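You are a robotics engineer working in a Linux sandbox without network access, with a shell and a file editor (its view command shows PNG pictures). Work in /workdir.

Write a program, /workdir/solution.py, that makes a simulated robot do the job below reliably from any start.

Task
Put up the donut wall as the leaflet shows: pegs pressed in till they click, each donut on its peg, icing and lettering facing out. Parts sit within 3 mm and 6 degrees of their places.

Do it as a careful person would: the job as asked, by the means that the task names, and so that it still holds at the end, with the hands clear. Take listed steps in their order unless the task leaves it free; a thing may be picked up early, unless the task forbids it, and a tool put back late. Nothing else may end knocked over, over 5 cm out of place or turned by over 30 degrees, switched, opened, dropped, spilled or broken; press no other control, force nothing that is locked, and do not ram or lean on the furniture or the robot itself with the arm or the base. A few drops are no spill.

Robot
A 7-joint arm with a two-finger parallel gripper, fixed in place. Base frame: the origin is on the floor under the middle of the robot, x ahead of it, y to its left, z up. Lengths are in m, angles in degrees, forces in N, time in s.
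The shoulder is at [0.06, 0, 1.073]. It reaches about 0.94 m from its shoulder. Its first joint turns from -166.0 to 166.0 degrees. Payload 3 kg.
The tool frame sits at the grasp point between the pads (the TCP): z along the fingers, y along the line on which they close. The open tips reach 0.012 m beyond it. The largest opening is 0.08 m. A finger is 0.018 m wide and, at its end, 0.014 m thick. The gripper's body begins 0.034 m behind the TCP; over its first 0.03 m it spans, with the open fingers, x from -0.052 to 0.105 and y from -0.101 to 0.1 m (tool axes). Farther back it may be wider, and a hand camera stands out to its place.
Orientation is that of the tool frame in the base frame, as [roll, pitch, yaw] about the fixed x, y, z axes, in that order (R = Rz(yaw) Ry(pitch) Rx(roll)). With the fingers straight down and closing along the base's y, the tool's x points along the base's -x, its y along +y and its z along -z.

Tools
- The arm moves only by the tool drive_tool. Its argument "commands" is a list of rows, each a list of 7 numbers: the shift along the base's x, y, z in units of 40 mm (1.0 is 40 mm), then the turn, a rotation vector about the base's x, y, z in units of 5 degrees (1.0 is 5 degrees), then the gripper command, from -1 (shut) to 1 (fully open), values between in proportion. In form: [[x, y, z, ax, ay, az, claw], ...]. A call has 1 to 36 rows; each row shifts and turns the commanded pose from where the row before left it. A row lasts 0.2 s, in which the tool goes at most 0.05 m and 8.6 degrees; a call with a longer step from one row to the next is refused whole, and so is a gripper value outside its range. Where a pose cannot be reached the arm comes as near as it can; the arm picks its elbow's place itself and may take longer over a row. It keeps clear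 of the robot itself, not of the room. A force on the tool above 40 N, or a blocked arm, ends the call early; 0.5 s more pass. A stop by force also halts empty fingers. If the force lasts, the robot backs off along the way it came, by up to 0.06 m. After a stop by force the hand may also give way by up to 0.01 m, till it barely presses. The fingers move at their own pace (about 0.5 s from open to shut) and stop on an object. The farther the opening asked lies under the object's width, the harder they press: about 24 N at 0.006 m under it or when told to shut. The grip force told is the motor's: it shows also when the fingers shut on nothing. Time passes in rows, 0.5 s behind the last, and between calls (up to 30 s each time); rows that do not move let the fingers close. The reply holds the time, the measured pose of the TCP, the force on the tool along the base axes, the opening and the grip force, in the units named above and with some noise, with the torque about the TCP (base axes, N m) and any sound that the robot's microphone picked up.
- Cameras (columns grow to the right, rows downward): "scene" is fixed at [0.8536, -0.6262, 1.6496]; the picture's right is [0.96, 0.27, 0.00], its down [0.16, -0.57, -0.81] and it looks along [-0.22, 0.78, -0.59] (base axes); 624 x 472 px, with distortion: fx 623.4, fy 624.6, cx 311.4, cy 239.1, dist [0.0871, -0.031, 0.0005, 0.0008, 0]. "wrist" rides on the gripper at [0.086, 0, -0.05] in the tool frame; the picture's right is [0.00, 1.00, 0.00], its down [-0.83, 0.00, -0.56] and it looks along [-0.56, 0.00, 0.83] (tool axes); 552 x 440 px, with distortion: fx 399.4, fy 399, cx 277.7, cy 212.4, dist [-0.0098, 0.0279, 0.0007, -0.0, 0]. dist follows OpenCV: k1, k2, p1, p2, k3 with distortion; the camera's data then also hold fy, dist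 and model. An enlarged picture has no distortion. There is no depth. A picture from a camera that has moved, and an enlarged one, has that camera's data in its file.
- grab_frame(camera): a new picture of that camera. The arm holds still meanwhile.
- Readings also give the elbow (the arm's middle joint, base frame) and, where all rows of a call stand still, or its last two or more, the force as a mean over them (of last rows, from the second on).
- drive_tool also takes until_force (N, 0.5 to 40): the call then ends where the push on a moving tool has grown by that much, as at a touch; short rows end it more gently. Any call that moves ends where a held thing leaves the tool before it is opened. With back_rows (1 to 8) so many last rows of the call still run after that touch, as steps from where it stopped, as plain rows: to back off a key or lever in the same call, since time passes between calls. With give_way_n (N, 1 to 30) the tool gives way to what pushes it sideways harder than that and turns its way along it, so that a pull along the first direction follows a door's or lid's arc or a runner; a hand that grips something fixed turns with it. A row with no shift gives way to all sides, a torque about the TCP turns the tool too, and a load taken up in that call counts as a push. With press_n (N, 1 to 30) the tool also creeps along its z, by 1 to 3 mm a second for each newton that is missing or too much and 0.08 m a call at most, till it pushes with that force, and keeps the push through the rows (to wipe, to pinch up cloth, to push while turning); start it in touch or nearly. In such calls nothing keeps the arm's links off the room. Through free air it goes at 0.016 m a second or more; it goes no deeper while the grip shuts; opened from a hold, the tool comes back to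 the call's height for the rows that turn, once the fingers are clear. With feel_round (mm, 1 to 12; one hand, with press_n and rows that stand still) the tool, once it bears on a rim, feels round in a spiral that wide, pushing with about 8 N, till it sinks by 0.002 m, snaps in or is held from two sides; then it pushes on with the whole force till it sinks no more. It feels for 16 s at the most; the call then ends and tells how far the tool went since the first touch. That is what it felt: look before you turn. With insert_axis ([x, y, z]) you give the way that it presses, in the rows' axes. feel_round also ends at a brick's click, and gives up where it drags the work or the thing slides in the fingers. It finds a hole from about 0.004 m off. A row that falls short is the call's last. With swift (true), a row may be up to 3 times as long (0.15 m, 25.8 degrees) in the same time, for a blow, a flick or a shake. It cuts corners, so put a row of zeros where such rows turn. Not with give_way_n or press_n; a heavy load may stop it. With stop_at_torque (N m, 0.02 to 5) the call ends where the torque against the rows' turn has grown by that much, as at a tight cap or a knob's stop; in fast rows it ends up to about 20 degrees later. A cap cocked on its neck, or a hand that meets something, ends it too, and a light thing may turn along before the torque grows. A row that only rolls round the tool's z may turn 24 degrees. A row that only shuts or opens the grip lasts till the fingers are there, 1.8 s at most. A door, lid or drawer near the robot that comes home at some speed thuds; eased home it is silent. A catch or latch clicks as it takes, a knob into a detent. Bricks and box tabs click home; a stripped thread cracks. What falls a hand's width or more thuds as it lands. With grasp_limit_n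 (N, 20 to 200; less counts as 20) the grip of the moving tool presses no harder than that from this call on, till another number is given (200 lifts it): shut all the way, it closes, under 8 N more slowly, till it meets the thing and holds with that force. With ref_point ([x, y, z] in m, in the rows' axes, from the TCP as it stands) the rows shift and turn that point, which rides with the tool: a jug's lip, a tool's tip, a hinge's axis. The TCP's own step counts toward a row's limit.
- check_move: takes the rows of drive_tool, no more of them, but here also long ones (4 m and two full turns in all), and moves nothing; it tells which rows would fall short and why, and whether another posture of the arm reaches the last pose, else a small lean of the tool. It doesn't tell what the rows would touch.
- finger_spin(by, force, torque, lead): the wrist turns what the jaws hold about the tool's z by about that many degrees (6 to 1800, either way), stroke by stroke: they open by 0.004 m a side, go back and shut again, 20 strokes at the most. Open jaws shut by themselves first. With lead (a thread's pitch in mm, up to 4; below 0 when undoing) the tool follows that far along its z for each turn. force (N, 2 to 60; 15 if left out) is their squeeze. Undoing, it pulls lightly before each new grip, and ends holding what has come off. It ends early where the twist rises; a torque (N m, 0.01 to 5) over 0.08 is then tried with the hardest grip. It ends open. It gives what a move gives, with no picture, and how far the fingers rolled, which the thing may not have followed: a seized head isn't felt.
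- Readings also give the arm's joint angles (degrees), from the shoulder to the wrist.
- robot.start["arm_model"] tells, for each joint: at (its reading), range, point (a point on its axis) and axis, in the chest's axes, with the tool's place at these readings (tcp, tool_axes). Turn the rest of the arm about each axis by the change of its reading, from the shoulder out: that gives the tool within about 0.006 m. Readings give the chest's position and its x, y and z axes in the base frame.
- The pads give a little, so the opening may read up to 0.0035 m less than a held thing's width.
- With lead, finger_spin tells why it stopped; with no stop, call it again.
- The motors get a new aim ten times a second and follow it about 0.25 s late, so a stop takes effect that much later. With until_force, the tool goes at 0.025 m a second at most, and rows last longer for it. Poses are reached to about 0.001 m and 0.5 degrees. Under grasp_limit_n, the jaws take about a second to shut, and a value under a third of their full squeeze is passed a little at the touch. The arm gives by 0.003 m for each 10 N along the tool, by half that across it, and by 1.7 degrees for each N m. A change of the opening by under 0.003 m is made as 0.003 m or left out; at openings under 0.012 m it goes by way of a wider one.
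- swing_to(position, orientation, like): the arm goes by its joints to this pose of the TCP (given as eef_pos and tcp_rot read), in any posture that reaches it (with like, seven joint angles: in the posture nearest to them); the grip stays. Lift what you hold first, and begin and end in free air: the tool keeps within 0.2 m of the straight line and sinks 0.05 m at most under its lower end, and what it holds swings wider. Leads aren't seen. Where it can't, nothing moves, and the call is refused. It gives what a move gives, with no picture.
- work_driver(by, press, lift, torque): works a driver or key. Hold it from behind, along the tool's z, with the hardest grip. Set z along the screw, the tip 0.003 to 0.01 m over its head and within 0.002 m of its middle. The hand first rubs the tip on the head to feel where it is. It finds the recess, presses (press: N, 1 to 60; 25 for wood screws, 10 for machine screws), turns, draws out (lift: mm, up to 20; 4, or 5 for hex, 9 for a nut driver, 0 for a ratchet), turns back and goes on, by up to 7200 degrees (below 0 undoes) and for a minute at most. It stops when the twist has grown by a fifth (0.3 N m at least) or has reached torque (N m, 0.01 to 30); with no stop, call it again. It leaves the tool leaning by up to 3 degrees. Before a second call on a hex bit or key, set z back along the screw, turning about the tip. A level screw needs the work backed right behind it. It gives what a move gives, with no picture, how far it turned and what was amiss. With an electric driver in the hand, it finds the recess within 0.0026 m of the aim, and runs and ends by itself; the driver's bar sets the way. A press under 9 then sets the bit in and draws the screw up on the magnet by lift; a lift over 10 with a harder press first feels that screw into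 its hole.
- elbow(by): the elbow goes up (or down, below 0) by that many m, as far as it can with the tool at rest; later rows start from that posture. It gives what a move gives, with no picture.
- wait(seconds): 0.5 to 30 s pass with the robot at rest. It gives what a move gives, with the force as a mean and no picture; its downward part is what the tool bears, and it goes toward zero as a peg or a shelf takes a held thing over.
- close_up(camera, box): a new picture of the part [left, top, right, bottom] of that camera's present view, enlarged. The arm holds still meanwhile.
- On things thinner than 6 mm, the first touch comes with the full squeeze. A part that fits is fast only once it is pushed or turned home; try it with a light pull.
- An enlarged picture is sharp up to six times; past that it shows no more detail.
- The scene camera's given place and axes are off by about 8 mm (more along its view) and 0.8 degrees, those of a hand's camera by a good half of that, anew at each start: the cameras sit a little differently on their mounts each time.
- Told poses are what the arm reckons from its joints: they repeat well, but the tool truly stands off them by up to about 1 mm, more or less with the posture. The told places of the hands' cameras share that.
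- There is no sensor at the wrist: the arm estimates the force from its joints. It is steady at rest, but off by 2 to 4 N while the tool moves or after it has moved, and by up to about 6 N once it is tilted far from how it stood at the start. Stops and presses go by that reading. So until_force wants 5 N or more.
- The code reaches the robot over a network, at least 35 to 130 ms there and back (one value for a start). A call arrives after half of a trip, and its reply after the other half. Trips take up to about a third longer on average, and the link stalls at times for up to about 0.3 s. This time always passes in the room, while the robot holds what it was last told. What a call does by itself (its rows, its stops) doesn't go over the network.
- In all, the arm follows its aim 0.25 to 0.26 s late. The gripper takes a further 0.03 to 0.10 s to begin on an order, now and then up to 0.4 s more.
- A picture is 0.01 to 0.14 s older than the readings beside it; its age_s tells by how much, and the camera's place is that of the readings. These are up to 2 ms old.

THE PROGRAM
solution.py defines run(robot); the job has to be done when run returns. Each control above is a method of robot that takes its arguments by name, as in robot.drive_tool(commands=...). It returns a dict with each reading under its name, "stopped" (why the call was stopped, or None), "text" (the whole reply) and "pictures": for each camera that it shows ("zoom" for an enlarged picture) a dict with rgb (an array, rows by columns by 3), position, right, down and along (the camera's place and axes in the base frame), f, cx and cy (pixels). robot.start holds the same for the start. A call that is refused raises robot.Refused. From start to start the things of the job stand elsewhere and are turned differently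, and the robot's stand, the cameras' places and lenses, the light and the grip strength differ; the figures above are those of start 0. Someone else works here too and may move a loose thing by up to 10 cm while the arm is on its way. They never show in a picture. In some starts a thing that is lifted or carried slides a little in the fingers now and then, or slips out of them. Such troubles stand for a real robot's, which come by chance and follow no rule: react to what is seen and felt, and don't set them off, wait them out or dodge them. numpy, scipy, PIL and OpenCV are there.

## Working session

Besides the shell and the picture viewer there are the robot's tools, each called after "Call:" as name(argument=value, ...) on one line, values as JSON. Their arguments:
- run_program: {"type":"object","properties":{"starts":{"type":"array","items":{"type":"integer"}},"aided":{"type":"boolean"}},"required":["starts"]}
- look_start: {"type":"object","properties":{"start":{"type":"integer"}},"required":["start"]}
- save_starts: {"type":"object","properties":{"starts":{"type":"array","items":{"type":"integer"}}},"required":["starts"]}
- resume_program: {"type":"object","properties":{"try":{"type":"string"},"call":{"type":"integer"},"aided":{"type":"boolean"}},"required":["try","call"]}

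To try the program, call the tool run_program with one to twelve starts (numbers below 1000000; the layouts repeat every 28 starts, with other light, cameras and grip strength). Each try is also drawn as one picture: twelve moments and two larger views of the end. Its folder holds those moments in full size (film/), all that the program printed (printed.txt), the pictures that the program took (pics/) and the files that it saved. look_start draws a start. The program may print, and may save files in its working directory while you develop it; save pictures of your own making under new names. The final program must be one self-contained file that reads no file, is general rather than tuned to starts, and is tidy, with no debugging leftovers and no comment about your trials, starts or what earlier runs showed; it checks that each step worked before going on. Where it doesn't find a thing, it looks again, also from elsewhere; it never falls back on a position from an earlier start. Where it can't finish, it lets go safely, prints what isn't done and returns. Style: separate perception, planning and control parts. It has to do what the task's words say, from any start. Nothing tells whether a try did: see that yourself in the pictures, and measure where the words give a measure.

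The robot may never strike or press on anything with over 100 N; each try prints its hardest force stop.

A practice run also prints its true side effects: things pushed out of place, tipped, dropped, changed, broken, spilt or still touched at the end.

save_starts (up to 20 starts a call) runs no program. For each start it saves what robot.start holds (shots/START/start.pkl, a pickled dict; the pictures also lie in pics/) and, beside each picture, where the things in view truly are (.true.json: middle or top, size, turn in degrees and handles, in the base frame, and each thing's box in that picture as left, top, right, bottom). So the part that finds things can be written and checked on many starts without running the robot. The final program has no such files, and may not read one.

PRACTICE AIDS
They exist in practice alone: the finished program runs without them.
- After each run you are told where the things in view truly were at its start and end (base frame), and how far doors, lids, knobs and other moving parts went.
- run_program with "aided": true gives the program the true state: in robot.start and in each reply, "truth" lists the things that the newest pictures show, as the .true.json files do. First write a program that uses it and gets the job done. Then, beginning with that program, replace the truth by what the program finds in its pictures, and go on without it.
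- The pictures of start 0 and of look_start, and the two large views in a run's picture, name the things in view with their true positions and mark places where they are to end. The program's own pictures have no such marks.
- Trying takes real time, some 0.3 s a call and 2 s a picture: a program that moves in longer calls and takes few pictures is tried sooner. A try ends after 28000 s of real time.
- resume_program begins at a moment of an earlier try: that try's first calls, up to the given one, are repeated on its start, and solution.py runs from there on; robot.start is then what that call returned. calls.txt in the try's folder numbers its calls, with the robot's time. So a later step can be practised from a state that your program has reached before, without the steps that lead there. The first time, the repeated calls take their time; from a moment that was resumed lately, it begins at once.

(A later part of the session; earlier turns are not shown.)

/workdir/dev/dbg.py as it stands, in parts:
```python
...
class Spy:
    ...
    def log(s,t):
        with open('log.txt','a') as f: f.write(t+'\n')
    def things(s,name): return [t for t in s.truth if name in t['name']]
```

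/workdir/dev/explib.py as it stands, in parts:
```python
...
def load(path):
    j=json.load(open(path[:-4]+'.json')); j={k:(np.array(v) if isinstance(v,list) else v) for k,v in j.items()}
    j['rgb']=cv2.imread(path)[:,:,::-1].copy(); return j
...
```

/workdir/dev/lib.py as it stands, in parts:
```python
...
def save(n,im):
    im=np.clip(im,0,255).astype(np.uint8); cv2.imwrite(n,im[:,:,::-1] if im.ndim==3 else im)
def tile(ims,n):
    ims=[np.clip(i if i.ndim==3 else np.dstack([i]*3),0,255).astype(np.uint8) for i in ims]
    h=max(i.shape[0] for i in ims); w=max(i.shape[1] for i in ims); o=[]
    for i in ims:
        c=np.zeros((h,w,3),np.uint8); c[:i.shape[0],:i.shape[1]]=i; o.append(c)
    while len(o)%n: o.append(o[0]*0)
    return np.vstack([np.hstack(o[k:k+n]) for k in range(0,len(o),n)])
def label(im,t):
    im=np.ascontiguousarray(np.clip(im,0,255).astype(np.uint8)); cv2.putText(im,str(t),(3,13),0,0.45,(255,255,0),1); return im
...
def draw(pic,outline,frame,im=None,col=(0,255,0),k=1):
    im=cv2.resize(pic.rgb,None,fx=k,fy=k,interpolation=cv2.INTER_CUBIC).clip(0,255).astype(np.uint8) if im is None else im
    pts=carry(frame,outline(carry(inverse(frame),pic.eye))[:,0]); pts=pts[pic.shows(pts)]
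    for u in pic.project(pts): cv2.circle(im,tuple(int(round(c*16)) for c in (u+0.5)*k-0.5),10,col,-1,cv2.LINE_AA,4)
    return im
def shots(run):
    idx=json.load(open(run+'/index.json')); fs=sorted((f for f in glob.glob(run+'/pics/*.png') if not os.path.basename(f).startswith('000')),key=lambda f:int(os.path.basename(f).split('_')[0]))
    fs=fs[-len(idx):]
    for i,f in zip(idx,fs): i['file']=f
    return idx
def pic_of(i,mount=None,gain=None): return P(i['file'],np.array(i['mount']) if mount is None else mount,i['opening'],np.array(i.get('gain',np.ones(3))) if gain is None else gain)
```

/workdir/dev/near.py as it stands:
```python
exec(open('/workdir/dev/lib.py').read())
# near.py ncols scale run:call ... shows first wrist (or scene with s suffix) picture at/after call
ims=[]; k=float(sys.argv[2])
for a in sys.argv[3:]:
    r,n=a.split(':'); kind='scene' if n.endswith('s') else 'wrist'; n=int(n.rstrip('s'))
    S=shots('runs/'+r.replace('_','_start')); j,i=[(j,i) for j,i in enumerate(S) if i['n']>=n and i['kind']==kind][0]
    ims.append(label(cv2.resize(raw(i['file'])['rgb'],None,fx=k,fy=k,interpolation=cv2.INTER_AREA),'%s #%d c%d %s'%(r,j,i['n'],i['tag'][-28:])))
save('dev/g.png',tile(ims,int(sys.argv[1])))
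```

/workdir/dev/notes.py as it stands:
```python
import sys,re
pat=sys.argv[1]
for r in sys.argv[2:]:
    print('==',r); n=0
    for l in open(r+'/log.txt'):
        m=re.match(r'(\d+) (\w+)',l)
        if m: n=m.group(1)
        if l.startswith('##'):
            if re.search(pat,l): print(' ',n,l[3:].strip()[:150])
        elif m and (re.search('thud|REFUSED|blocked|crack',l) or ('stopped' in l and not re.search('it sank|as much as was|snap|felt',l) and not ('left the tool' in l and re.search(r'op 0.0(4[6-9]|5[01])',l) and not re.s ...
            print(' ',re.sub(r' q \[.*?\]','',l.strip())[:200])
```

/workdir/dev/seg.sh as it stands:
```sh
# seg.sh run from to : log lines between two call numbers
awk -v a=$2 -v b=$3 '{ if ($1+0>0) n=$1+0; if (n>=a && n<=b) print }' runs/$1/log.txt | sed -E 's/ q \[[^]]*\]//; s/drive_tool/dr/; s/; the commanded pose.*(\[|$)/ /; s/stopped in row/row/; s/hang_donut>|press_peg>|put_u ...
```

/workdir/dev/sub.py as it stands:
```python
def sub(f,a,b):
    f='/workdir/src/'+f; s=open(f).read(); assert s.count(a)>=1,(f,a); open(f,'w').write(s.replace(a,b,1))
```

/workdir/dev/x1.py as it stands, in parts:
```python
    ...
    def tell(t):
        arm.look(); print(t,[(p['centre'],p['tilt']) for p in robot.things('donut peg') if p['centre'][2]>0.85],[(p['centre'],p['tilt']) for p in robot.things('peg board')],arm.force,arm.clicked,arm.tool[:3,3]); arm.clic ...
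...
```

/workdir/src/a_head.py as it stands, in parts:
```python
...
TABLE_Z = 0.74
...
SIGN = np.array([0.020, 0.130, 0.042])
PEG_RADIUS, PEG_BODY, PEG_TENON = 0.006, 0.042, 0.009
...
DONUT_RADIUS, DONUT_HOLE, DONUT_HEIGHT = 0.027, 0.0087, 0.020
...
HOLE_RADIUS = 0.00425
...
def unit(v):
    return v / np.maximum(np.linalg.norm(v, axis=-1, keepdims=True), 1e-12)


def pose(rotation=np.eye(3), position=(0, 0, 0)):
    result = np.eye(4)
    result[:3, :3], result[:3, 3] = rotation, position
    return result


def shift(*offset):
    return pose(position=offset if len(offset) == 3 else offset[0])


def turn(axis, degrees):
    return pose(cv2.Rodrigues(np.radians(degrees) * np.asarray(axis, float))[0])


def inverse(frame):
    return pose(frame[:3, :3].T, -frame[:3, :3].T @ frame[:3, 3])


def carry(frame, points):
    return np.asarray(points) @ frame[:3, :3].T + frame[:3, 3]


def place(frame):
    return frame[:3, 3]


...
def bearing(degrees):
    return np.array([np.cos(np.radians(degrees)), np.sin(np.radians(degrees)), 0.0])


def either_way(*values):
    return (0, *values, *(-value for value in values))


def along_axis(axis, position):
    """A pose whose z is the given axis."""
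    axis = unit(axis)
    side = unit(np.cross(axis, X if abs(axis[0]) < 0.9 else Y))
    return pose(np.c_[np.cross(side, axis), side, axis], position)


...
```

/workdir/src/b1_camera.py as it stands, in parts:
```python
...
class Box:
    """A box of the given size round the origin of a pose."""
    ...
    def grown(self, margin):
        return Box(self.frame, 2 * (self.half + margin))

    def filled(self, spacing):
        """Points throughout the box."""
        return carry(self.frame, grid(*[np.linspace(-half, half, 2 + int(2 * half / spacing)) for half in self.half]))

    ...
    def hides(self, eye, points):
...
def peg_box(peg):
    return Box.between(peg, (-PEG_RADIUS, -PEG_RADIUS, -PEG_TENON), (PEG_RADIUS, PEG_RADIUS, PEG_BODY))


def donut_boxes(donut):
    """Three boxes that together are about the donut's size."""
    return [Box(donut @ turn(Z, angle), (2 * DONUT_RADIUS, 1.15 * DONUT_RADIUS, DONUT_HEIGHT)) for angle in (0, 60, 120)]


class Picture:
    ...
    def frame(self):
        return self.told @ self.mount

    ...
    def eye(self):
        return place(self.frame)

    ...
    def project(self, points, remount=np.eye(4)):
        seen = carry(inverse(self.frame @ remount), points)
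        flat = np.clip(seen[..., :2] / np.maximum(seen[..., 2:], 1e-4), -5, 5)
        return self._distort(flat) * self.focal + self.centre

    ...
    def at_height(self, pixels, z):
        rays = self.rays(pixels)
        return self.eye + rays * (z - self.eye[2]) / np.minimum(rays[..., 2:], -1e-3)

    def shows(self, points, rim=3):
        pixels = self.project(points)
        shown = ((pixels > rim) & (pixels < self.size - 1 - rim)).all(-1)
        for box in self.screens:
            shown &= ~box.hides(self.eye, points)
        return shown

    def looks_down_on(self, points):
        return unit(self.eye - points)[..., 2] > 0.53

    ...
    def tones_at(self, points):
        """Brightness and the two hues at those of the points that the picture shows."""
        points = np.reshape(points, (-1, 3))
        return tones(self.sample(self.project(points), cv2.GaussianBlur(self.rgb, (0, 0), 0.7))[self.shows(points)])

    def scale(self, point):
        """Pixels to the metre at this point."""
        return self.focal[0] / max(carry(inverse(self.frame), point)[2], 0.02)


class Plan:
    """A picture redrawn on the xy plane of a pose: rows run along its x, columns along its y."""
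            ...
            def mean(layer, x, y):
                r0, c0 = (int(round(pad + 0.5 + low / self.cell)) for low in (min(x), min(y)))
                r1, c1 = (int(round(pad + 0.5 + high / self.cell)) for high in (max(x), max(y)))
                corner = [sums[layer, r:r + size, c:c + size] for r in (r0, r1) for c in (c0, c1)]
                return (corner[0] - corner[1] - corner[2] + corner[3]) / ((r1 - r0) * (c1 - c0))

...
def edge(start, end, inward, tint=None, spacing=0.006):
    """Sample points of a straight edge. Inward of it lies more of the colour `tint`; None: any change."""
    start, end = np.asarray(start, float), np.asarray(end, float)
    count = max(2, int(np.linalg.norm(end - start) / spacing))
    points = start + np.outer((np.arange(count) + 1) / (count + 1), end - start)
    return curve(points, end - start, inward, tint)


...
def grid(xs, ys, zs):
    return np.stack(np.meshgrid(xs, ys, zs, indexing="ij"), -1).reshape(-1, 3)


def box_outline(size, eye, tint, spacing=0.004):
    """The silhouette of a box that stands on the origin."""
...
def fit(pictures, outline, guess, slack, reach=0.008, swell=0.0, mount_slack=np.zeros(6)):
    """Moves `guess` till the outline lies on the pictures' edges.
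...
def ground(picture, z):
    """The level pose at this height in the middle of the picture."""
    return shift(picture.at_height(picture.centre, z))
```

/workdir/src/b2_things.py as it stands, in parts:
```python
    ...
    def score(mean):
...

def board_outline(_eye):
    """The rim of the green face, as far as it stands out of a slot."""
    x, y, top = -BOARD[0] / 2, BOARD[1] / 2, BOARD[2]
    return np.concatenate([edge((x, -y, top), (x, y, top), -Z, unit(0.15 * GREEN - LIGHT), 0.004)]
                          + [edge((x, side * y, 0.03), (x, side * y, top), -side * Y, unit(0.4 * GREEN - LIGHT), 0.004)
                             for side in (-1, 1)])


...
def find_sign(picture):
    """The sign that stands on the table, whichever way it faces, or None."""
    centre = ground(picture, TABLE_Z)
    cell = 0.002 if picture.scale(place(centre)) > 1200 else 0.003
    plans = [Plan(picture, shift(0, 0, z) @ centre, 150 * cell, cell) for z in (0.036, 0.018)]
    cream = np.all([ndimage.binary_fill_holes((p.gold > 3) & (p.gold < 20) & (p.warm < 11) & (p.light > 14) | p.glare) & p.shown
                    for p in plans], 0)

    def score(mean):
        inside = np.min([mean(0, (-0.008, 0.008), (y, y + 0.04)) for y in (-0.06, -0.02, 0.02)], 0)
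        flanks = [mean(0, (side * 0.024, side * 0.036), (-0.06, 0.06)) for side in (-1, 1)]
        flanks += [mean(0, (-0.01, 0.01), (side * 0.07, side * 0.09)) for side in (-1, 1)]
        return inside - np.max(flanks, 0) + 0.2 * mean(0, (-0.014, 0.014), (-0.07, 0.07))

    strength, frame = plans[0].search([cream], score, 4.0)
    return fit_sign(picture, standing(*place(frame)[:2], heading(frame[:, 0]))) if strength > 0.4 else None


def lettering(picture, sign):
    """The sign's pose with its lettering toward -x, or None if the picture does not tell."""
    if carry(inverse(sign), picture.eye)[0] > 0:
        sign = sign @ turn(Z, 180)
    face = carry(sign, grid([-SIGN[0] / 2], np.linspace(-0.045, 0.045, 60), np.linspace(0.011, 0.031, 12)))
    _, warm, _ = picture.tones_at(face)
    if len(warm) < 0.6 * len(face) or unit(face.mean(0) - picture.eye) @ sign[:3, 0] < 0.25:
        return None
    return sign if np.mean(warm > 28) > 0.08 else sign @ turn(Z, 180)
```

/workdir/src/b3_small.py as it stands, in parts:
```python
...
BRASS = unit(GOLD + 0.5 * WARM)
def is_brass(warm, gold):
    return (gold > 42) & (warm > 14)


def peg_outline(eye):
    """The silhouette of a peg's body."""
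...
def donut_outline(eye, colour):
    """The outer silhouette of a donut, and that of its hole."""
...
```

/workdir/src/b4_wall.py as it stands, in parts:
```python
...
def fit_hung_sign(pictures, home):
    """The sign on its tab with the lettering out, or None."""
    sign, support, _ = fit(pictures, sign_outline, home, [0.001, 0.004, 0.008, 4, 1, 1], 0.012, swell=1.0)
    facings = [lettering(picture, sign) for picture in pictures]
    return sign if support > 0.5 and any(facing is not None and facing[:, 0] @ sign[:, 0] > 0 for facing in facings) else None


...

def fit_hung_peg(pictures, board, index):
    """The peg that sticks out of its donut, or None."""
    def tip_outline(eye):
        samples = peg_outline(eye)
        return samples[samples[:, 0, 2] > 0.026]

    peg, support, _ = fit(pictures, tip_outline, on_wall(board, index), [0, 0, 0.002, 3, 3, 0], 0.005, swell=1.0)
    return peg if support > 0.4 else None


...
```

View /workdir/dev/g.png

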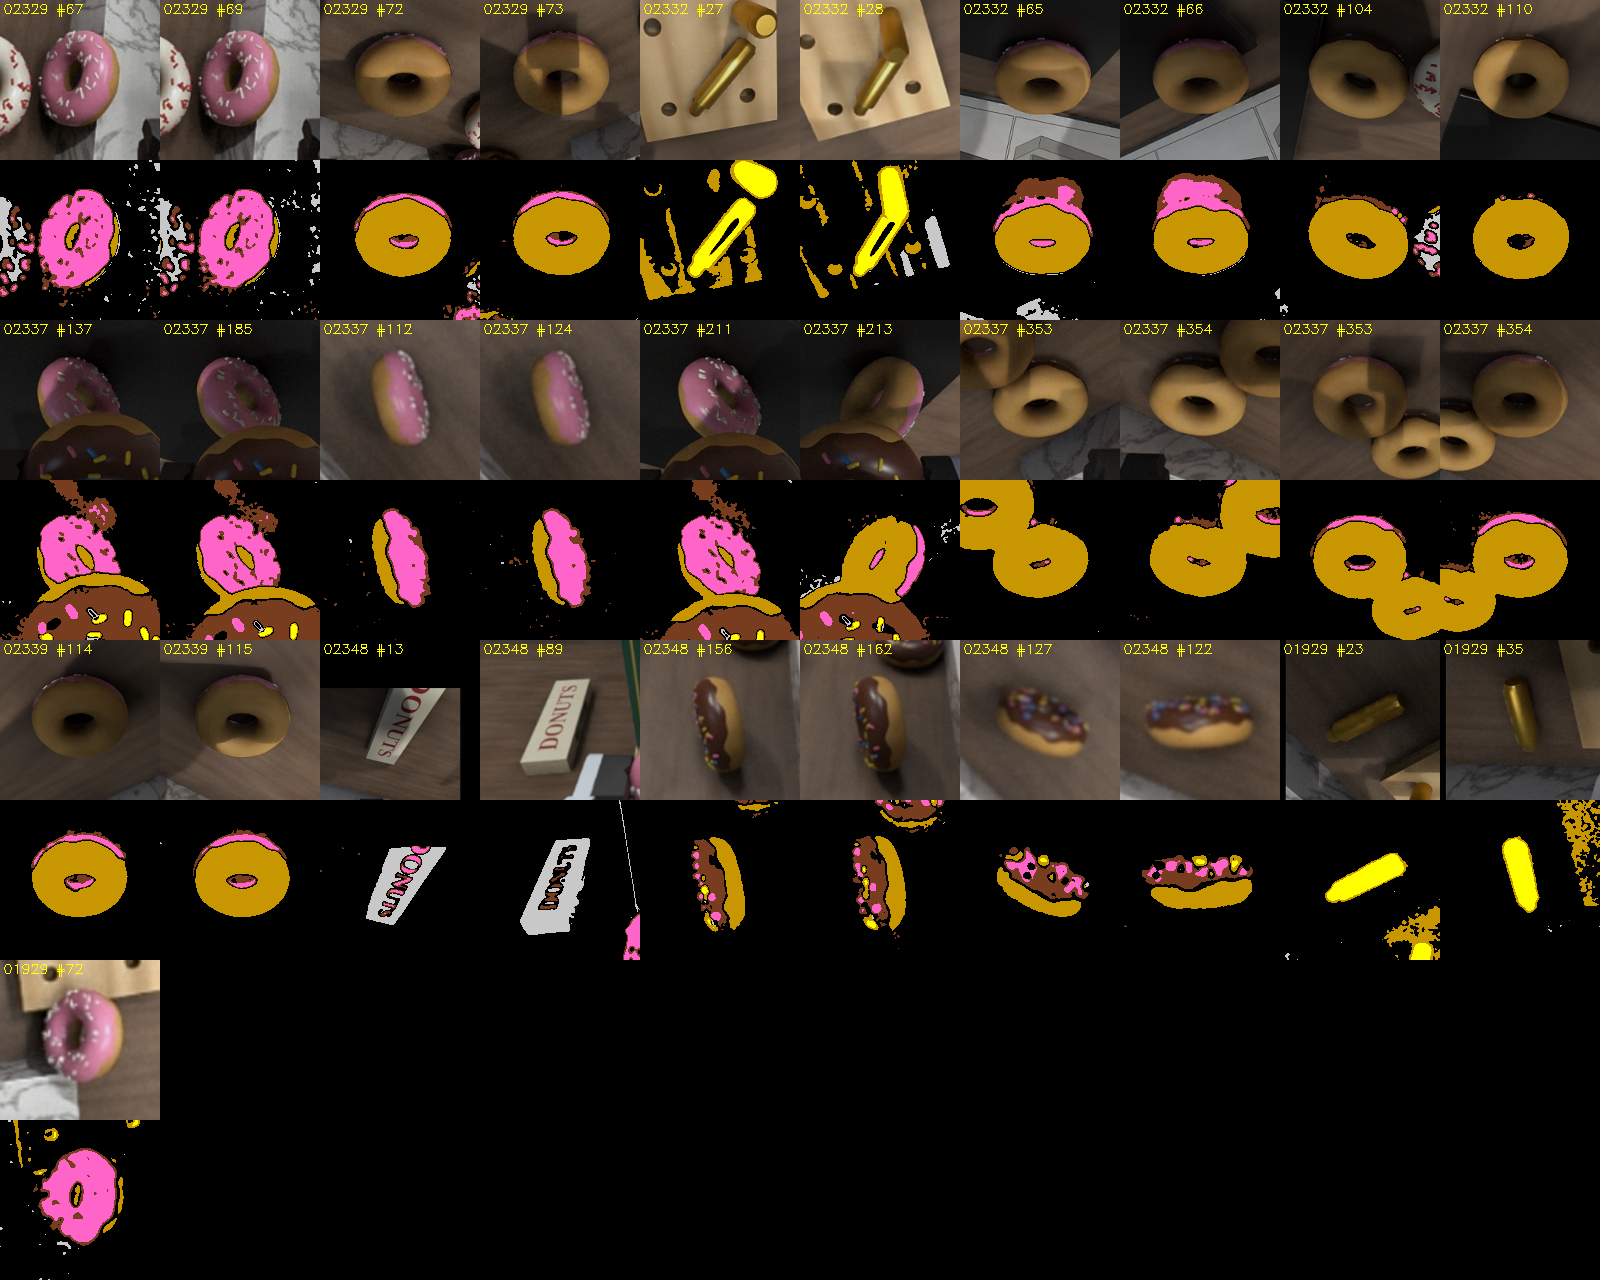

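```bash
cd /workdir; cat > dev/t64.py <<'E'
exec(open('/workdir/dev/lib.py').read())
D=pickle.load(open('dev/odd.pkl','rb')); ims=[]
for k,v in D.items():
    if 'sig' not in k[1]: continue
    S=shots('runs/'+k[0]); L=[]
    for j,d,t in v:
        p=pic_of(S[j]); c=np.array(t['centre']); a=unit(p.eye-c)@bearing(t['yaw']+90)
        if p.shows(c[None],rim=30).all(): L.append((a,j,d,c))
    L.sort(key=lambda x:x[0]); print([(round(a,2),j,d) for a,j,d,c in L][::6])
    for a,j,d,c in L[:4]+L[-4:]:
        p=pic_of(S[j]); u=p.project(c); s=p.scale(c)*0.085
        M=np.float32([[150/s,0,150-u[0]*150/s],[0,150/s,150-u[1]*150/s]]); ims.append(label(cv2.warpAffine(p.rgb*1.3,M,(300,300),flags=cv2.INTER_CUBIC),'#%d %.2f %.2f'%(j,a,d)))
save('dev/g.png',tile(ims,4))
E
python dev/t64.py
```

```text
[(np.float64(-0.68), 21, np.float64(0.47)), (np.float64(-0.44), 145, np.float64(0.29)), (np.float64(-0.37), 175, np.float64(0.56)), (np.float64(-0.34), 146, np.float64(0.35)), (np.float64(-0.27), 18, np.float64(0.69)), (np.float64(-0.02), 42, np.float64(0.4)), (np.float64(0.0), 29, np.float64(0.44)), (np.float64(0.24), 27, np.float64(0.59))]
```

View /workdir/dev/g.png

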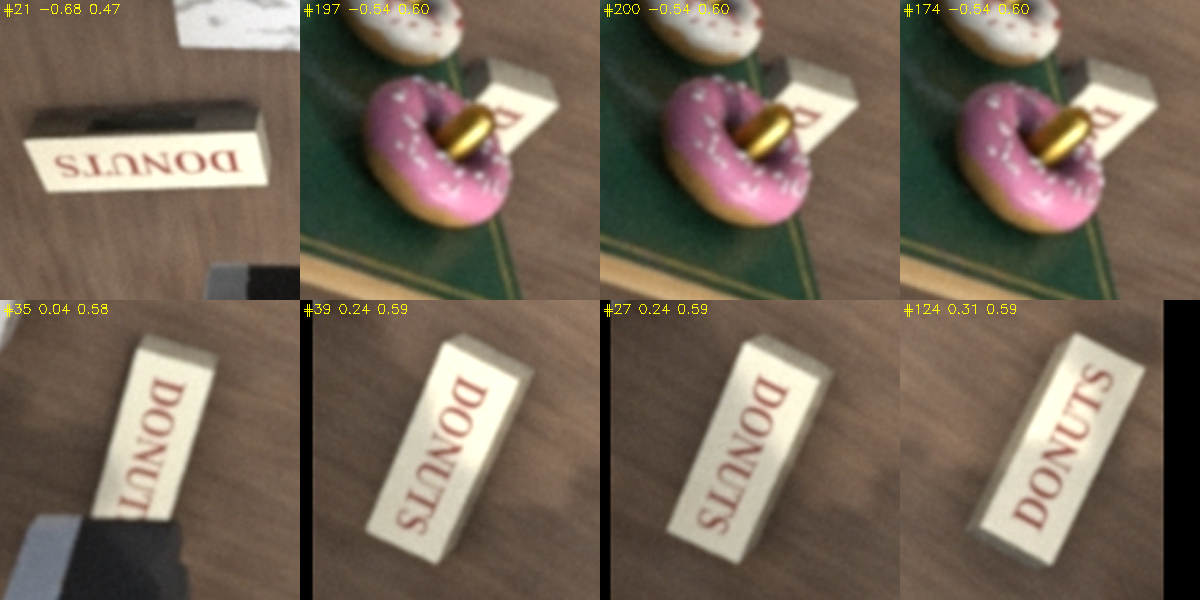

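```bash
cd /workdir; sh dev/seg.sh runs/023_start29 130 152 190; python dev/notes.py "## peg (True|False)" runs/02[13]* runs/019* | grep -v "True \[ *-\?[012]\.[0-9]* *-\?[012]\.[0-9]* *-\?[0-3]\." | cut -c1-80 | head -60; sh dev/seg.sh runs/023_start32 138 150 190;  sh dev/seg.sh runs/019_start29 128 150 190
```

```text
== runs/021_start36
  340 drive_tool  t 488 p [0.3944, -0.126, 0.7594] F [0.1, 0.9, 0.1] op 0.0449 g
  343 swing_to  t 492 p [0.5301, 0.1062, 0.9886] F [0.5, 4.1, 0.9] op 0.0476 g 0
  583 drive_tool  t 824 p [0.6014, -0.0635, 0.7528] F [0.6, 1.9, 0.6] op 0.0472 
  586 drive_tool  t 825 p [0.6011, -0.0633, 0.7565] F [0.2, 1.0, 0.2] op 0.0433 
== runs/021_start37
  142 peg True [ 0.4  0.3 -4.1]
  259 drive_tool  t 404 p [0.6953, 0.2755, 0.7608] F [1.8, -0.7, -0.7] op 0.0470
  262 drive_tool  t 406 p [0.6953, 0.2755, 0.7608] F [1.8, -0.7, -0.7] op 0.0444
  956 drive_tool  t 1070 p [0.4258, 0.3976, 0.7551] F [0.6, -0.8, 2.9] op 0.0414
== runs/021_start38
  97 peg True [-0.1 -0.4 -4.7]
  120 peg True [ 0.   0.2 -4.8]
  141 peg True [-0.6 -0.3 -5.5]
  318 swing_to  t 463 p [0.4484, 0.2474, 0.9827] F [1.1, 3.8, -2.7] op 0.0461 g 
  469 drive_tool  t 657 p [0.4518, 0.3821, 0.9039] F [1.2, 6.9, -0.9] op 0.0444 
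  486 drive_tool  t 680 p [0.3336, 0.5037, 0.8292] F [1.2, 5.4, -2.8] op 0.0420 
== runs/021_start39
== runs/021_start41
== runs/021_start42
== runs/021_start44
  152 REFUSED swing_to it found no way there; nothing moved
  250 drive_tool  t 372 p [0.4524, 0.0129, 0.7592] F [0.5, 0.2, -1.8] op 0.0468 
  252 drive_tool  t 373 p [0.4524, 0.0128, 0.7645] F [-2.0, 0.6, -2.2] op 0.0468
  254 drive_tool  t 375 p [0.4524, 0.0127, 0.7791] F [-0.5, 1.7, -1.9] op 0.0464
  274 drive_tool  t 401 p [0.5338, 0.0847, 0.7898] F [-1.4, 0.9, -2.1] op 0.0464
  292 drive_tool  t 424 p [0.4543, 0.0142, 0.7588] F [-1.0, 1.5, -0.8] op 0.0464
  293 drive_tool  t 426 p [0.4543, 0.0141, 0.7588] F [-1.1, 1.6, -0.6] op 0.0392
  314 drive_tool  t 447 p [0.5354, 0.0847, 0.7623] F [0.2, 0.0, -1.8] op 0.0456 
  338 drive_tool  t 481 p [0.3815, 0.1548, 0.7549] F [0.3, 1.1, -1.1] op 0.0468 
  341 drive_tool  t 482 p [0.3814, 0.1548, 0.7567] F [-0.2, -0.1, -0.5] op 0.043
  398 drive_tool  t 561 p [0.7024, 0.1444, 0.7604] F [-0.8, 0.8, -1.1] op 0.0448
  417 drive_tool  t 584 p [0.7024, 0.1451, 0.7608] F [0.2, 0.4, -2.1] op 0.0452 
  473 drive_tool  t 676 p [0.4618, 0.0094, 0.7585] F [-0.7, 0.3, -1.6] op 0.0468
  474 drive_tool  t 677 p [0.4617, 0.0093, 0.7585] F [-0.3, 0.9, -1.9] op 0.0424
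  504 drive_tool  t 719 p [0.5199, 0.2381, 0.8288] F [-4.6, 3.7, 2.4] op 0.0428 
== runs/021_start47
  275 peg True [ 0.8 -0.3 -4.3]
== runs/021_start48
== runs/021_start53
== runs/023_start29
  102 peg True [ 2.6 -1.  -4. ]
  123 peg True [-1.2 -0.6 -4.3]
== runs/023_start32
  113 peg True [ 0.  -0.4 -4.2]
  134 peg True [-0.6 -0.4 -4.6]
== runs/023_start35
== runs/023_start36
  92 peg False [-0.4  1.5  0.6]
  378 drive_tool  t 536 p [0.4338, -0.0728, 0.7637] F [0.1, 0.9, -0.1] op 0.0542
  438 REFUSED swing_to it found no way there; nothing moved
  440 REFUSED swing_to it found no way there; nothing moved
  442 REFUSED swing_to it found no way there; nothing moved
  560 drive_tool {'grasp_limit_n': 20} t 764 p [0.4362, 0.22, 0.7535] F [0.3, 1.
== runs/023_start37
  145 peg True [ 0.1  0.5 -4.3]
  656 REFUSED swing_to it found no way there; nothing moved
  746 REFUSED swing_to it found no way there; nothing moved
  752 REFUSED swing_to it found no way there; nothing moved
  917 REFUSED swing_to it found no way there; nothing movedawk: fatal: cannot open file `runs/runs/023_start29/log.txt' for reading: No such file or directory
awk: fatal: cannot open file `runs/runs/023_start32/log.txt' for reading: No such file or directory
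awk: fatal: cannot open file `runs/runs/019_start29/log.txt' for reading: No such file or directory
```

```bash
cd /workdir; cat dev/notes.py; sed -i 's/pat\.search/pat.match/' dev/notes.py; sh dev/seg.sh 023_start29 133 147 150;  sh dev/seg.sh 023_start32 143 149 150;  sh dev/seg.sh 023_start36 87 99 170; grep -n "peg" runs/019_start29/log.txt | grep "##" | head -20; python dev/near.py 3 0.8 023_29:120 023_29:142 023_29:163
```

```text
import sys,re
pat=sys.argv[1]
for r in sys.argv[2:]:
    print('==',r); n=0
    for l in open(r+'/log.txt'):
        m=re.match(r'(\d+) (\w+)',l)
        if m: n=m.group(1)
        if l.startswith('##'):
            if re.search(pat,l): print(' ',n,l[3:].strip()[:150])
        elif m and (re.search('thud|REFUSED|blocked|crack',l) or ('stopped' in l and not re.search('it sank|as much as was|snap|felt',l) and not ('left the tool' in l and re.search(r'op 0.0(4[6-9]|5[01])',l) and not re.search(r' g 0\.[0-4]',l)))):
            print(' ',re.sub(r' q \[.*?\]','',l.strip())[:200])
133 dr  t 203 p [0.443, 0.4746, 0.7897] F [-0.9, 1.7, 0.2] op 0.0302 g 0.1  
134 dr {'grasp_limit_n': 200} t 204 p [0.4432, 0.4747, 0.7899] F [-0.9, 1.8, 0.2] op 0.0117 g 32.5  
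135 dr  t 206 p [0.4434, 0.475, 0.8097] F [0.9, 1.7, 2.4] op 0.0109 g 32.3  
136 dr  t 207 p [0.4426, 0.4745, 0.8652] F [-1.1, -0.1, 0.8] op 0.0109 g 32.5  
137 swing_to  t 209 p [0.3994, 0.4341, 0.9012] F [-1.8, 1.3, -1.1] op 0.0109 g 32.0  
138 swing_to  t 212 p [0.39, 0.4485, 0.9096] F [-0.3, 0.0, 3.6] op 0.0109 g 32.1  
139 swing_to  t 214 p [0.5463, 0.3622, 0.9028] F [4.3, 3.8, 3.2] op 0.0109 g 31.9  
140 swing_to  t 215 p [0.6074, 0.3291, 0.9242] F [2.4, 2.1, 1.7] op 0.0109 g 32.2  
141 swing_to  t 216 p [0.6145, 0.3334, 0.907] F [2.7, 2.5, 2.4] op 0.0109 g 32.4  
142 PIC #32 press_peg
## peg in hand [6.1 0.2 0. ]
## wall [ 0.5  0.7 -1.1] [0.1 0.1 0.2]
143 dr  t 218 p [0.6459, 0.3643, 0.9066] F [4.0, 2.4, 2.5] op 0.0109 g 31.9  
144 dr  t 219 p [0.6454, 0.3637, 0.9075] F [2.6, 2.7, 1.6] op 0.0109 g 32.2  
145 dr  t 220 p [0.6517, 0.3691, 0.9068] F [2.2, 2.2, 2.7] op 0.0109 g 32.2  
146 dr {'press_n': 8, 'feel_round': 3} t 224 p [0.6579, 0.3765, 0.907] F [0.9, -0.4, 2.8] op 0.0109 g 32.1 row 10: it sank and bears again, or is held
## peg True [ 0.1  0.1 -0.5]
147 dr  t 225 p [0.6574, 0.3757, 0.9069] F [2.9, 1.8, 2.3] op 0.0109 g 31.3  
143 dr {'until_force': 9} t 225 p [0.3603, 0.5941, 0.7894] F [-0.5, 0.3, 1.1] op 0.0302 g 0.1  
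144 dr  t 226 p [0.3603, 0.5941, 0.7896] F [-0.6, 0.3, 1.2] op 0.0302 g 0.1  
145 dr {'grasp_limit_n': 200} t 227 p [0.3603, 0.5941, 0.7895] F [-0.7, 0.3, 1.1] op 0.0120 g 30.9  
146 dr  t 229 p [0.3607, 0.5943, 0.81] F [1.2, -0.5, 1.5] op 0.0120 g 31.1  
147 dr  t 230 p [0.3608, 0.5937, 0.8645] F [1.5, -0.3, 0.1] op 0.0120 g 31.3  
148 swing_to  t 232 p [0.3936, 0.5612, 0.8681] F [2.3, 0.4, 1.3] op 0.0000 g 23.1 the held thing left the tool 
## press_peg: it slipped out of the fingers
149 wait {'seconds': 2} t 235 p [0.3936, 0.5612, 0.868] F [2.3, 0.5, 1.4] op 0.0000 g 22.3  
87 PIC #21 press_peg
## peg in hand [ 1.2 -1.   0. ]
## wall [ 0.5 -1.5 -2.1] [0.1 0.4 0. ]
88 dr  t 130 p [0.5658, 0.2182, 0.906] F [-0.3, 1.8, 0.3] op 0.0109 g 30.9  
89 dr  t 132 p [0.5736, 0.219, 0.906] F [-1.8, 2.3, -0.7] op 0.0109 g 30.5  
90 dr {'press_n': 8, 'feel_round': 3} t 135 p [0.5808, 0.2199, 0.906] F [-4.5, 2.2, -0.5] op 0.0109 g 30.5 row 10: it sank and bears again, or is held from two sides; ['t
91 dr {'press_n': 10} t 137 p [0.5816, 0.2199, 0.9057] F [-10.0, 1.3, 1.4] op 0.0109 g 30.7  
92 dr {'press_n': 13} t 140 p [0.5823, 0.2201, 0.9056] F [-14.5, 0.9, 2.9] op 0.0109 g 30.8  
## peg False [-0.4  1.5  0.6]
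93 dr {'until_force': 14} t 142 p [0.5723, 0.2185, 0.9064] F [3.8, 4.1, -3.4] op 0.0109 g 30.4  
94 dr  t 143 p [0.5258, 0.2193, 0.9063] F [-1.4, 2.2, -1.1] op 0.0109 g 31.1  
95 PIC #22 press_peg
## peg in hand [ 1.3 -0.9  0. ]
## wall [ 0.8 -2.  -2. ] [0.1 0.4 0. ]
96 dr  t 145 p [0.5714, 0.2174, 0.9062] F [0.1, 2.0, -0.8] op 0.0109 g 30.9  
97 dr  t 146 p [0.5673, 0.2181, 0.9061] F [-1.4, 2.8, -0.3] op 0.0109 g 31.1  
98 dr  t 146 p [0.5663, 0.2183, 0.9059] F [-1.8, 1.4, -0.5] op 0.0109 g 31.1  
99 dr  t 147 p [0.5744, 0.2181, 0.9064] F [-2.3, 2.8, -0.2] op 0.0109 g 31.0  
96:## peg 0 False [-0.9  1.9 -2.9]
121:## peg 1 True [1.3 0.6 4.4]
147:## peg 2 True [-1.2  1.9  5.7]
172:## peg 5 True [3.1 2.2 2.1]
197:## peg 4 True [2.9 2.  1.6]
221:## peg 3 True [1.3 0.4 1.5]
```

View /workdir/dev/g.png

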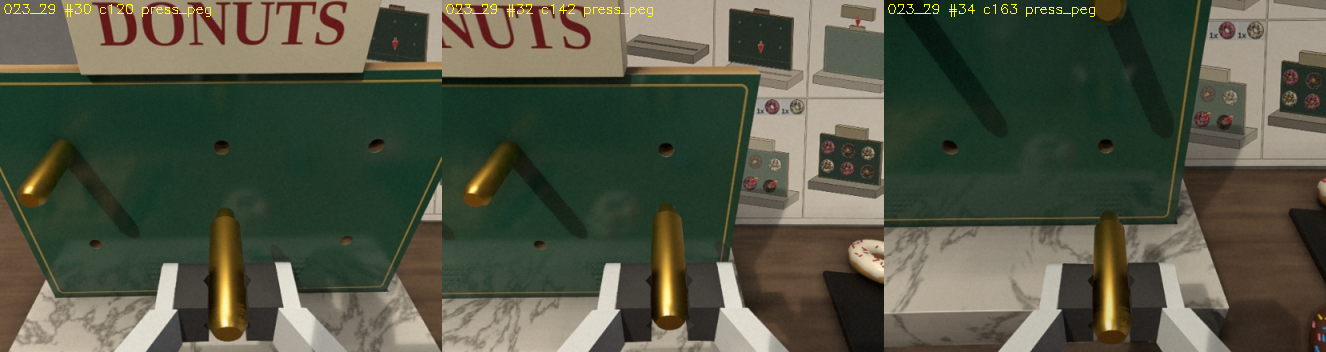

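```bash
cd /workdir; cat > src/b5_fallen.py <<'E'


# ------------------------------------------------------------------------------------------------
# Perception: things that have fallen, and may lie in any way
# ------------------------------------------------------------------------------------------------
PAINTS = {"brass": lambda plan: is_brass(plan.warm, plan.gold),
          "dough": lambda plan: (plan.gold > 12) & (plan.warm > 21),
          "pink": lambda plan: (plan.gold < -22) & (plan.warm > 12),
          "brown": lambda plan: (plan.gold < -9) & (plan.gold > -36) & (plan.warm > 12),
          "white": lambda plan: (np.abs(plan.gold) < 12) & (plan.warm < 12) & (plan.light > 24),
          "cream": lambda plan: ndimage.binary_fill_holes(is_cream(plan))}

# A thing's surface points for each of its paints, from its middle; that middle in its own frame; the
# attitudes to try; its outline; the poses in which it looks much the same; and the size of a cell.
Shape = collections.namedtuple("Shape", "surfaces middle attitudes outline twins cell")


def turned(profile, spacing):
    """Points on the surface that a line of (radius, z) sweeps round the z axis."""
    line = np.concatenate([np.linspace(a, b, 2 + int(np.linalg.norm(np.subtract(a, b)) / spacing))[1:]
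                           for a, b in zip(profile, profile[1:])])
    return np.array([radius * bearing(angle) + z * Z for radius, z in line
                     for angle in np.linspace(0, 360, 1 + int(2 * np.pi * radius / spacing), endpoint=False)])


def all_directions(count=200):
    """Poses whose z axes are spread evenly over all directions."""
    return [along_axis(np.sqrt(1 - z * z) * bearing(137.508 * k) + z * Z, np.zeros(3))
            for k, z in enumerate(np.linspace(-1, 1, count))]


def lying_peg_outline(eye):
    side = unit(np.cross(Z, eye))
    tenon = [edge(way * HOLE_RADIUS * side - 0.002 * Z, way * HOLE_RADIUS * side - PEG_TENON * Z, -way * side, BRASS, 0.0015)
             for way in (-1, 1)]
    return np.concatenate([peg_outline(eye), *tenon])


def peg_shape():
    middle = (PEG_BODY - PEG_TENON) / 2 * Z
    profile = [(0, -PEG_TENON), (0.003, -PEG_TENON), (0.004, -0.007), (0.004, 0), (PEG_RADIUS, 0),
               (PEG_RADIUS, PEG_BODY - 0.002), (0.004, PEG_BODY), (0, PEG_BODY)]
    return Shape({"brass": turned(profile, 0.0007) - middle}, middle, all_directions(), lying_peg_outline,
                 [np.eye(4), shift(2 * middle) @ turn(X, 180)], 0.001)


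def donut_shape(colour):
    half = (DONUT_RADIUS - DONUT_HOLE) / 2
    points = turned([(DONUT_HOLE + half, 0) + bearing(angle)[:2] * (half, DONUT_HEIGHT / 2) for angle in range(0, 361, 6)], 0.0014)
    return Shape({colour: points[points[:, 2] > -0.001], "dough": points[points[:, 2] <= -0.001]}, np.zeros(3), all_directions(),
                 lambda eye: donut_outline(eye, colour), [np.eye(4)], 0.002)


def sign_shape():
    points = Box(np.eye(4), SIGN).filled(0.002)
    attitudes = [turn(Z, yaw) @ turn(X, tilt) @ turn(Y, roll) for yaw in range(0, 180, 8)
                 for tilt, roll in [(90, 0)] + list(itertools.product(either_way(15), (0, 45, 90, 135)))]
    return Shape({"cream": points[(np.abs(points) > SIGN / 2 - 1e-4).any(1)]}, SIGN[2] / 2 * Z, attitudes,
                 lambda eye: box_outline(SIGN, eye, None), [np.eye(4)], 0.003)


def painted(plan, picture, paints, known):
    """For each paint, 1 where the plan shows it and -1 where not; 0 where it shows nothing, or known things."""
    beyond, clear = 2 * plan.points - picture.eye, plan.shown.copy()
    for box in known:
        clear &= ~box.grown(0.003).hides(picture.eye, beyond)
    return [np.float32(clear * (2.0 * ndimage.binary_closing(PAINTS[paint](plan), iterations=1) - 1)) for paint in paints]


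def patches(picture, shape, known):
    """The places at which the picture shows a good deal of one of the shape's paints, the likeliest first."""
    plan, found = Plan(picture, ground(picture, TABLE_Z + 0.037), 0.45, 0.002), []
    area = sum(len(points) for points in shape.surfaces.values()) * shape.cell ** 2 / 8
    for layer in painted(plan, picture, shape.surfaces, known):
        labels, _ = ndimage.label(ndimage.binary_opening((layer > 0) & picture.looks_down_on(plan.points)))
        for label, size in enumerate(np.bincount(labels.ravel()) * plan.cell ** 2 / area):
            if label and 0.12 < size < 3:
                found.append((abs(np.log(size)), picture.at_height(picture.project(plan.points[labels == label].mean(0)), TABLE_Z + 0.015)))
    return [spot for _, spot in sorted(found, key=lambda item: item[0])]


class Sighting:
    """What a picture shows of a shape's paints round a spot, drawn on the plane there that faces the camera."""

    def __init__(self, picture, shape, spot, margin, known=()):
        self.points = np.concatenate(list(shape.surfaces.values()))
        self.paints = np.repeat(np.arange(len(shape.surfaces)), [len(points) for points in shape.surfaces.values()])
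        self.half = int(1.4 * np.linalg.norm(self.points, axis=1).max() / shape.cell)
        self.plan = Plan(picture, along_axis(picture.eye - spot, spot), (self.half + 0.5) * shape.cell + margin, shape.cell)
        self.layers, self.distance = painted(self.plan, picture, shape.surfaces, known), np.linalg.norm(picture.eye - spot)

    def cells(self, points, limit):
        """Where points, given from the spot, fall in a square of cells that reaches so far from it; and their depths."""
        local = points @ self.plan.frame[:3, :3]
        flat = local[:, :2] * self.distance / (self.distance - local[:, 2:]) / self.plan.cell
        return (np.round(flat).astype(int).clip(-limit, limit) + limit).T, local[:, 2]

    def agreement(self, attitude):
        """For each shift of the shape in this attitude, the area that shows the right paint less that which does not; and its area."""
        cells, depths = self.cells(self.points @ attitude[:3, :3].T, self.half)
        stencil, order = np.full((2 * self.half + 1,) * 2, -1), np.argsort(depths)
        stencil[tuple(cells[:, order])] = self.paints[order]
        return (sum(cv2.matchTemplate(layer, np.float32(stencil == paint), cv2.TM_CCORR) for paint, layer in enumerate(self.layers)),
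                np.sum(stencil >= 0))


def likeness(pictures, shape, thing, known=()):
    """From -1 to 1, how well the pictures' colours agree with the shape at this pose."""
    sums = [Sighting(picture, shape, carry(thing, shape.middle), 0, known).agreement(thing) for picture in pictures]
    return sum(score.item() for score, _ in sums) / sum(area for _, area in sums)


def locate(pictures, shape, spot, known):
    """The pose of the shape that lies near the spot, from pictures taken from several sides; or None."""
    for margin in (0.045, 0.012):
        sightings = [Sighting(picture, shape, spot, margin, known) for picture in pictures]
        offsets = grid(*[np.linspace(-margin, margin, 41)] * 3)
        offsets = offsets[offsets[:, 2] + spot[2] > TABLE_Z + 0.003]
        scores = [np.array([sighting.agreement(attitude)[0] for attitude in shape.attitudes]) for sighting in sightings]
        cells = [sighting.cells(offsets, score.shape[1] // 2)[0] for sighting, score in zip(sightings, scores)]
        likely = np.argsort(-sum(score.max(0)[tuple(at)] for score, at in zip(scores, cells)))[:2000]
        totals = sum(score[:, at[0, likely], at[1, likely]] for score, at in zip(scores, cells))
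        attitude, offset = np.unravel_index(np.argmax(totals), totals.shape)
        spot = spot + offsets[likely[offset]]
    guess = shift(spot) @ shape.attitudes[attitude] @ shift(-shape.middle)
    fits = [fit(pictures, shape.outline, guess @ twin, [0.003, 0.003, 0.003, 8, 8, 8], 0.005, swell=0.5)[:2] for twin in shape.twins]
    thing, support = max(fits, key=lambda found: found[1] + likeness(pictures, shape, found[0], known))
    print("located", place(thing), [(round(s, 2), round(likeness(pictures, shape, t, known), 2)) for t, s in fits])  # DEV
    return thing if support > 0.4 and likeness(pictures, shape, thing, known) > 0.35 else None
E
python - <<'E'
exec(open('dev/sub.py').read())
sub('b2_things.py','''def board_outline(_eye):''','''def is_cream(plan):
    return (plan.gold > 3) & (plan.gold < 20) & (plan.warm < 11) & (plan.light > 14) | plan.glare


def board_outline(_eye):''')
sub('b2_things.py','''    cream = np.all([ndimage.binary_fill_holes((p.gold > 3) & (p.gold < 20) & (p.warm < 11) & (p.light > 14) | p.glare) & p.shown
                    for p in plans], 0)''','''    cream = np.all([ndimage.binary_fill_holes(is_cream(plan)) & plan.shown for plan in plans], 0)''')
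sub('b2_things.py','''    return sign if np.mean(warm > 28) > 0.08 else sign @ turn(Z, 180)''','''    return sign if np.mean(warm > 28) > 0.08 else sign @ turn(Z, 180)


def slotted(picture, sign):
    """The sign's pose with its slot toward -z, or None if the picture does not tell."""
    over = shift(SIGN[2] * Z) @ turn(X, 180)
    if carry(inverse(sign), picture.eye)[2] > 0:
        sign = sign @ over
    slot, *ends = (picture.tones_at(carry(sign, grid([-0.002, 0, 0.002], y + np.linspace(-0.01, 0.01, 8), [0])))[0]
                   for y in (0, -0.046, 0.046))
    if min(len(slot), len(np.concatenate(ends))) < 20 or unit(place(sign) - picture.eye) @ sign[:3, 2] < 0.25:
        return None
    print("slot", round(np.median(slot) / np.median(np.concatenate(ends)), 2))  # DEV
    return sign if np.median(slot) < 0.72 * np.median(np.concatenate(ends)) else sign @ over''')
sub('b4_wall.py','''    sign, support, _ = fit(pictures, sign_outline, home, [0.001, 0.004, 0.008, 4, 1, 1], 0.012, swell=1.0)''','''    sign, support, _ = fit(pictures, lambda eye: box_outline(SIGN, eye, None), home, [0.001, 0.004, 0.008, 4, 1, 1], 0.008, 1.0)''')
sub('b4_wall.py','support > 0.5 and any(facing','support > 0.72 and any(facing')
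s=open('src/b4_wall.py').read(); a=s.index('def fit_hung_peg'); b=s.index('# ----',a); open('src/b4_wall.py','w').write(s[:a]+s[b:])
E
cat > dev/t65.py <<'E'
exec(open('/workdir/dev/lib.py').read())
D=pickle.load(open('dev/odd.pkl','rb')); ims=[]; SH={}
rng=np.random.default_rng(0)
for k,v in D.items():
    if len(v)<10: continue
    S=SH.setdefault(k[0],shots('runs/'+k[0])); L=[]
    for j,d,t in sorted(v,key=lambda x:abs(x[1]-0.18)):
        p=pic_of(S[j]); c=np.array(t['centre'])
        if not p.shows(c+grid([-.03,.03],[-.03,.03],[0])).all() or unit(p.eye-c)[2]<0.6 or d>0.5 or 0.04<S[j]['opening']<0.056: continue
        if all(unit(p.eye-c)@unit(q.eye-c)<0.9 for q,_ in L) and len(L)<3: L.append((p,j)); T=t
    if len(L)<2: print(k,'few'); continue
    c=np.array(T['centre']); shape=sign_shape() if 'sig' in k[1] else peg_shape() if 'peg' in k[1] else donut_shape(k[1].split()[0])
    known=[]
    for t in S[L[0][1]]['truth']:
        if np.linalg.norm(np.array(t['centre'])-c)>0.01 and t['tilt']<5:
            if 'ring' in t['name']: known+=donut_boxes(shift(t['centre']))
            if 'donut peg' in t['name']: known.append(peg_box(shift(np.array(t['centre'])-0.0165*Z)))
    pics=[p for p,_ in L]; t0=time.time(); th=locate(pics,shape,c*(1,1,0)+(TABLE_Z+0.015)*Z+rng.uniform(-.02,.02,3)*(1,1,0),known)
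    if th is None: print(k,'NONE'); continue
    print('   ',k[:2],[j for _,j in L],'err',((carry(th,shape.middle)-c)*1000).round(1),'tilt',np.degrees(np.arccos(th[2,2])).round(),T['tilt'],'%.1fs'%(time.time()-t0))
    for p,j in L:
        im=draw(p,shape.outline,th,k=2); u=p.project(c)*2; s=2*p.scale(c)*(0.09 if 'sig' in k[1] else 0.045)
        M=np.float32([[90/s,0,90-u[0]*90/s],[0,90/s,90-u[1]*90/s]]); ims.append(label(cv2.warpAffine(im,M,(180,180),flags=cv2.INTER_AREA),'%s #%d'%(k[0][:3]+k[0][-2:],j)))
save('dev/g.png',tile(ims,8))
E
python dev/t65.py
```

```text
located [0.5745 0.4004 0.767 ] [(np.float64(0.89), np.float64(0.67))]
    ('023_start29', 'pink ring') [232, 231] err [-3.5 -1.6  0. ] tilt 92.0 90 0.5s
located [0.6058 0.297  0.7486] [(np.float64(0.96), np.float64(0.76))]
    ('023_start29', 'pink ring') [169, 170] err [-2.2 -0.  -1.4] tilt 179.0 180 0.5s
('023_start32', 'donut peg', (np.float64(0.36), np.float64(0.57), np.float64(0.76)), 9) few
('023_start32', 'pink ring', (np.float64(0.85), np.float64(0.32), np.float64(0.76)), 18) few
located [0.6438 0.2121 0.7498] [(np.float64(0.75), np.float64(0.72))]
    ('023_start32', 'brown rin') [110, 111] err [-0.2  0.1 -0.2] tilt 180.0 180 0.5s
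located [0.6552 0.2515 0.7739] [(np.float64(0.85), np.float64(0.61))]
    ('023_start37', 'pink ring') [130, 123] err [ 0.2 -0.5 -0.1] tilt 91.0 90 0.5s
('023_start37', 'pink ring', (np.float64(0.51), np.float64(0.4), np.float64(0.77)), 9) few
('023_start37', 'pink ring', (np.float64(0.65), np.float64(0.25), np.float64(0.77)), 9) few
located [0.5347 0.3952 0.7499] [(np.float64(0.68), np.float64(0.73))]
    ('023_start37', 'brown rin') [353, 354, 401] err [ 0.7 -0.8 -0.1] tilt 180.0 180 0.8s
located [0.4906 0.3645 0.7495] [(np.float64(0.92), np.float64(0.75))]
    ('023_start37', 'pink ring') [353, 354] err [ 0.6 -0.5 -0.5] tilt 179.0 180 0.5s
located [0.4595 0.4073 0.7499] [(np.float64(0.87), np.float64(0.62))]
    ('023_start39', 'pink ring') [114, 115] err [-0.5 -0.7 -0.1] tilt 179.0 180 0.5s
located [0.479  0.6886 0.7542] [(np.float64(0.8), np.float64(0.64))]
    ('023_start48', 'donut sig') [50, 21] err [ 1.9 -5.9  5.3] tilt 87.0 90 1.0s
located [0.5286 0.33   0.768 ] [(np.float64(0.74), np.float64(0.21))]
('023_start48', 'brown rin', (np.float64(0.53), np.float64(0.33), np.float64(0.77)), 9) NONE
('023_start48', 'brown rin', (np.float64(0.46), np.float64(0.39), np.float64(0.77)), 9) few
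('019_start29', 'donut peg', (np.float64(0.48), np.float64(0.44), np.float64(0.75)), 9) few
('019_start29', 'pink ring', (np.float64(0.46), np.float64(0.5), np.float64(0.78)), 7) few
```

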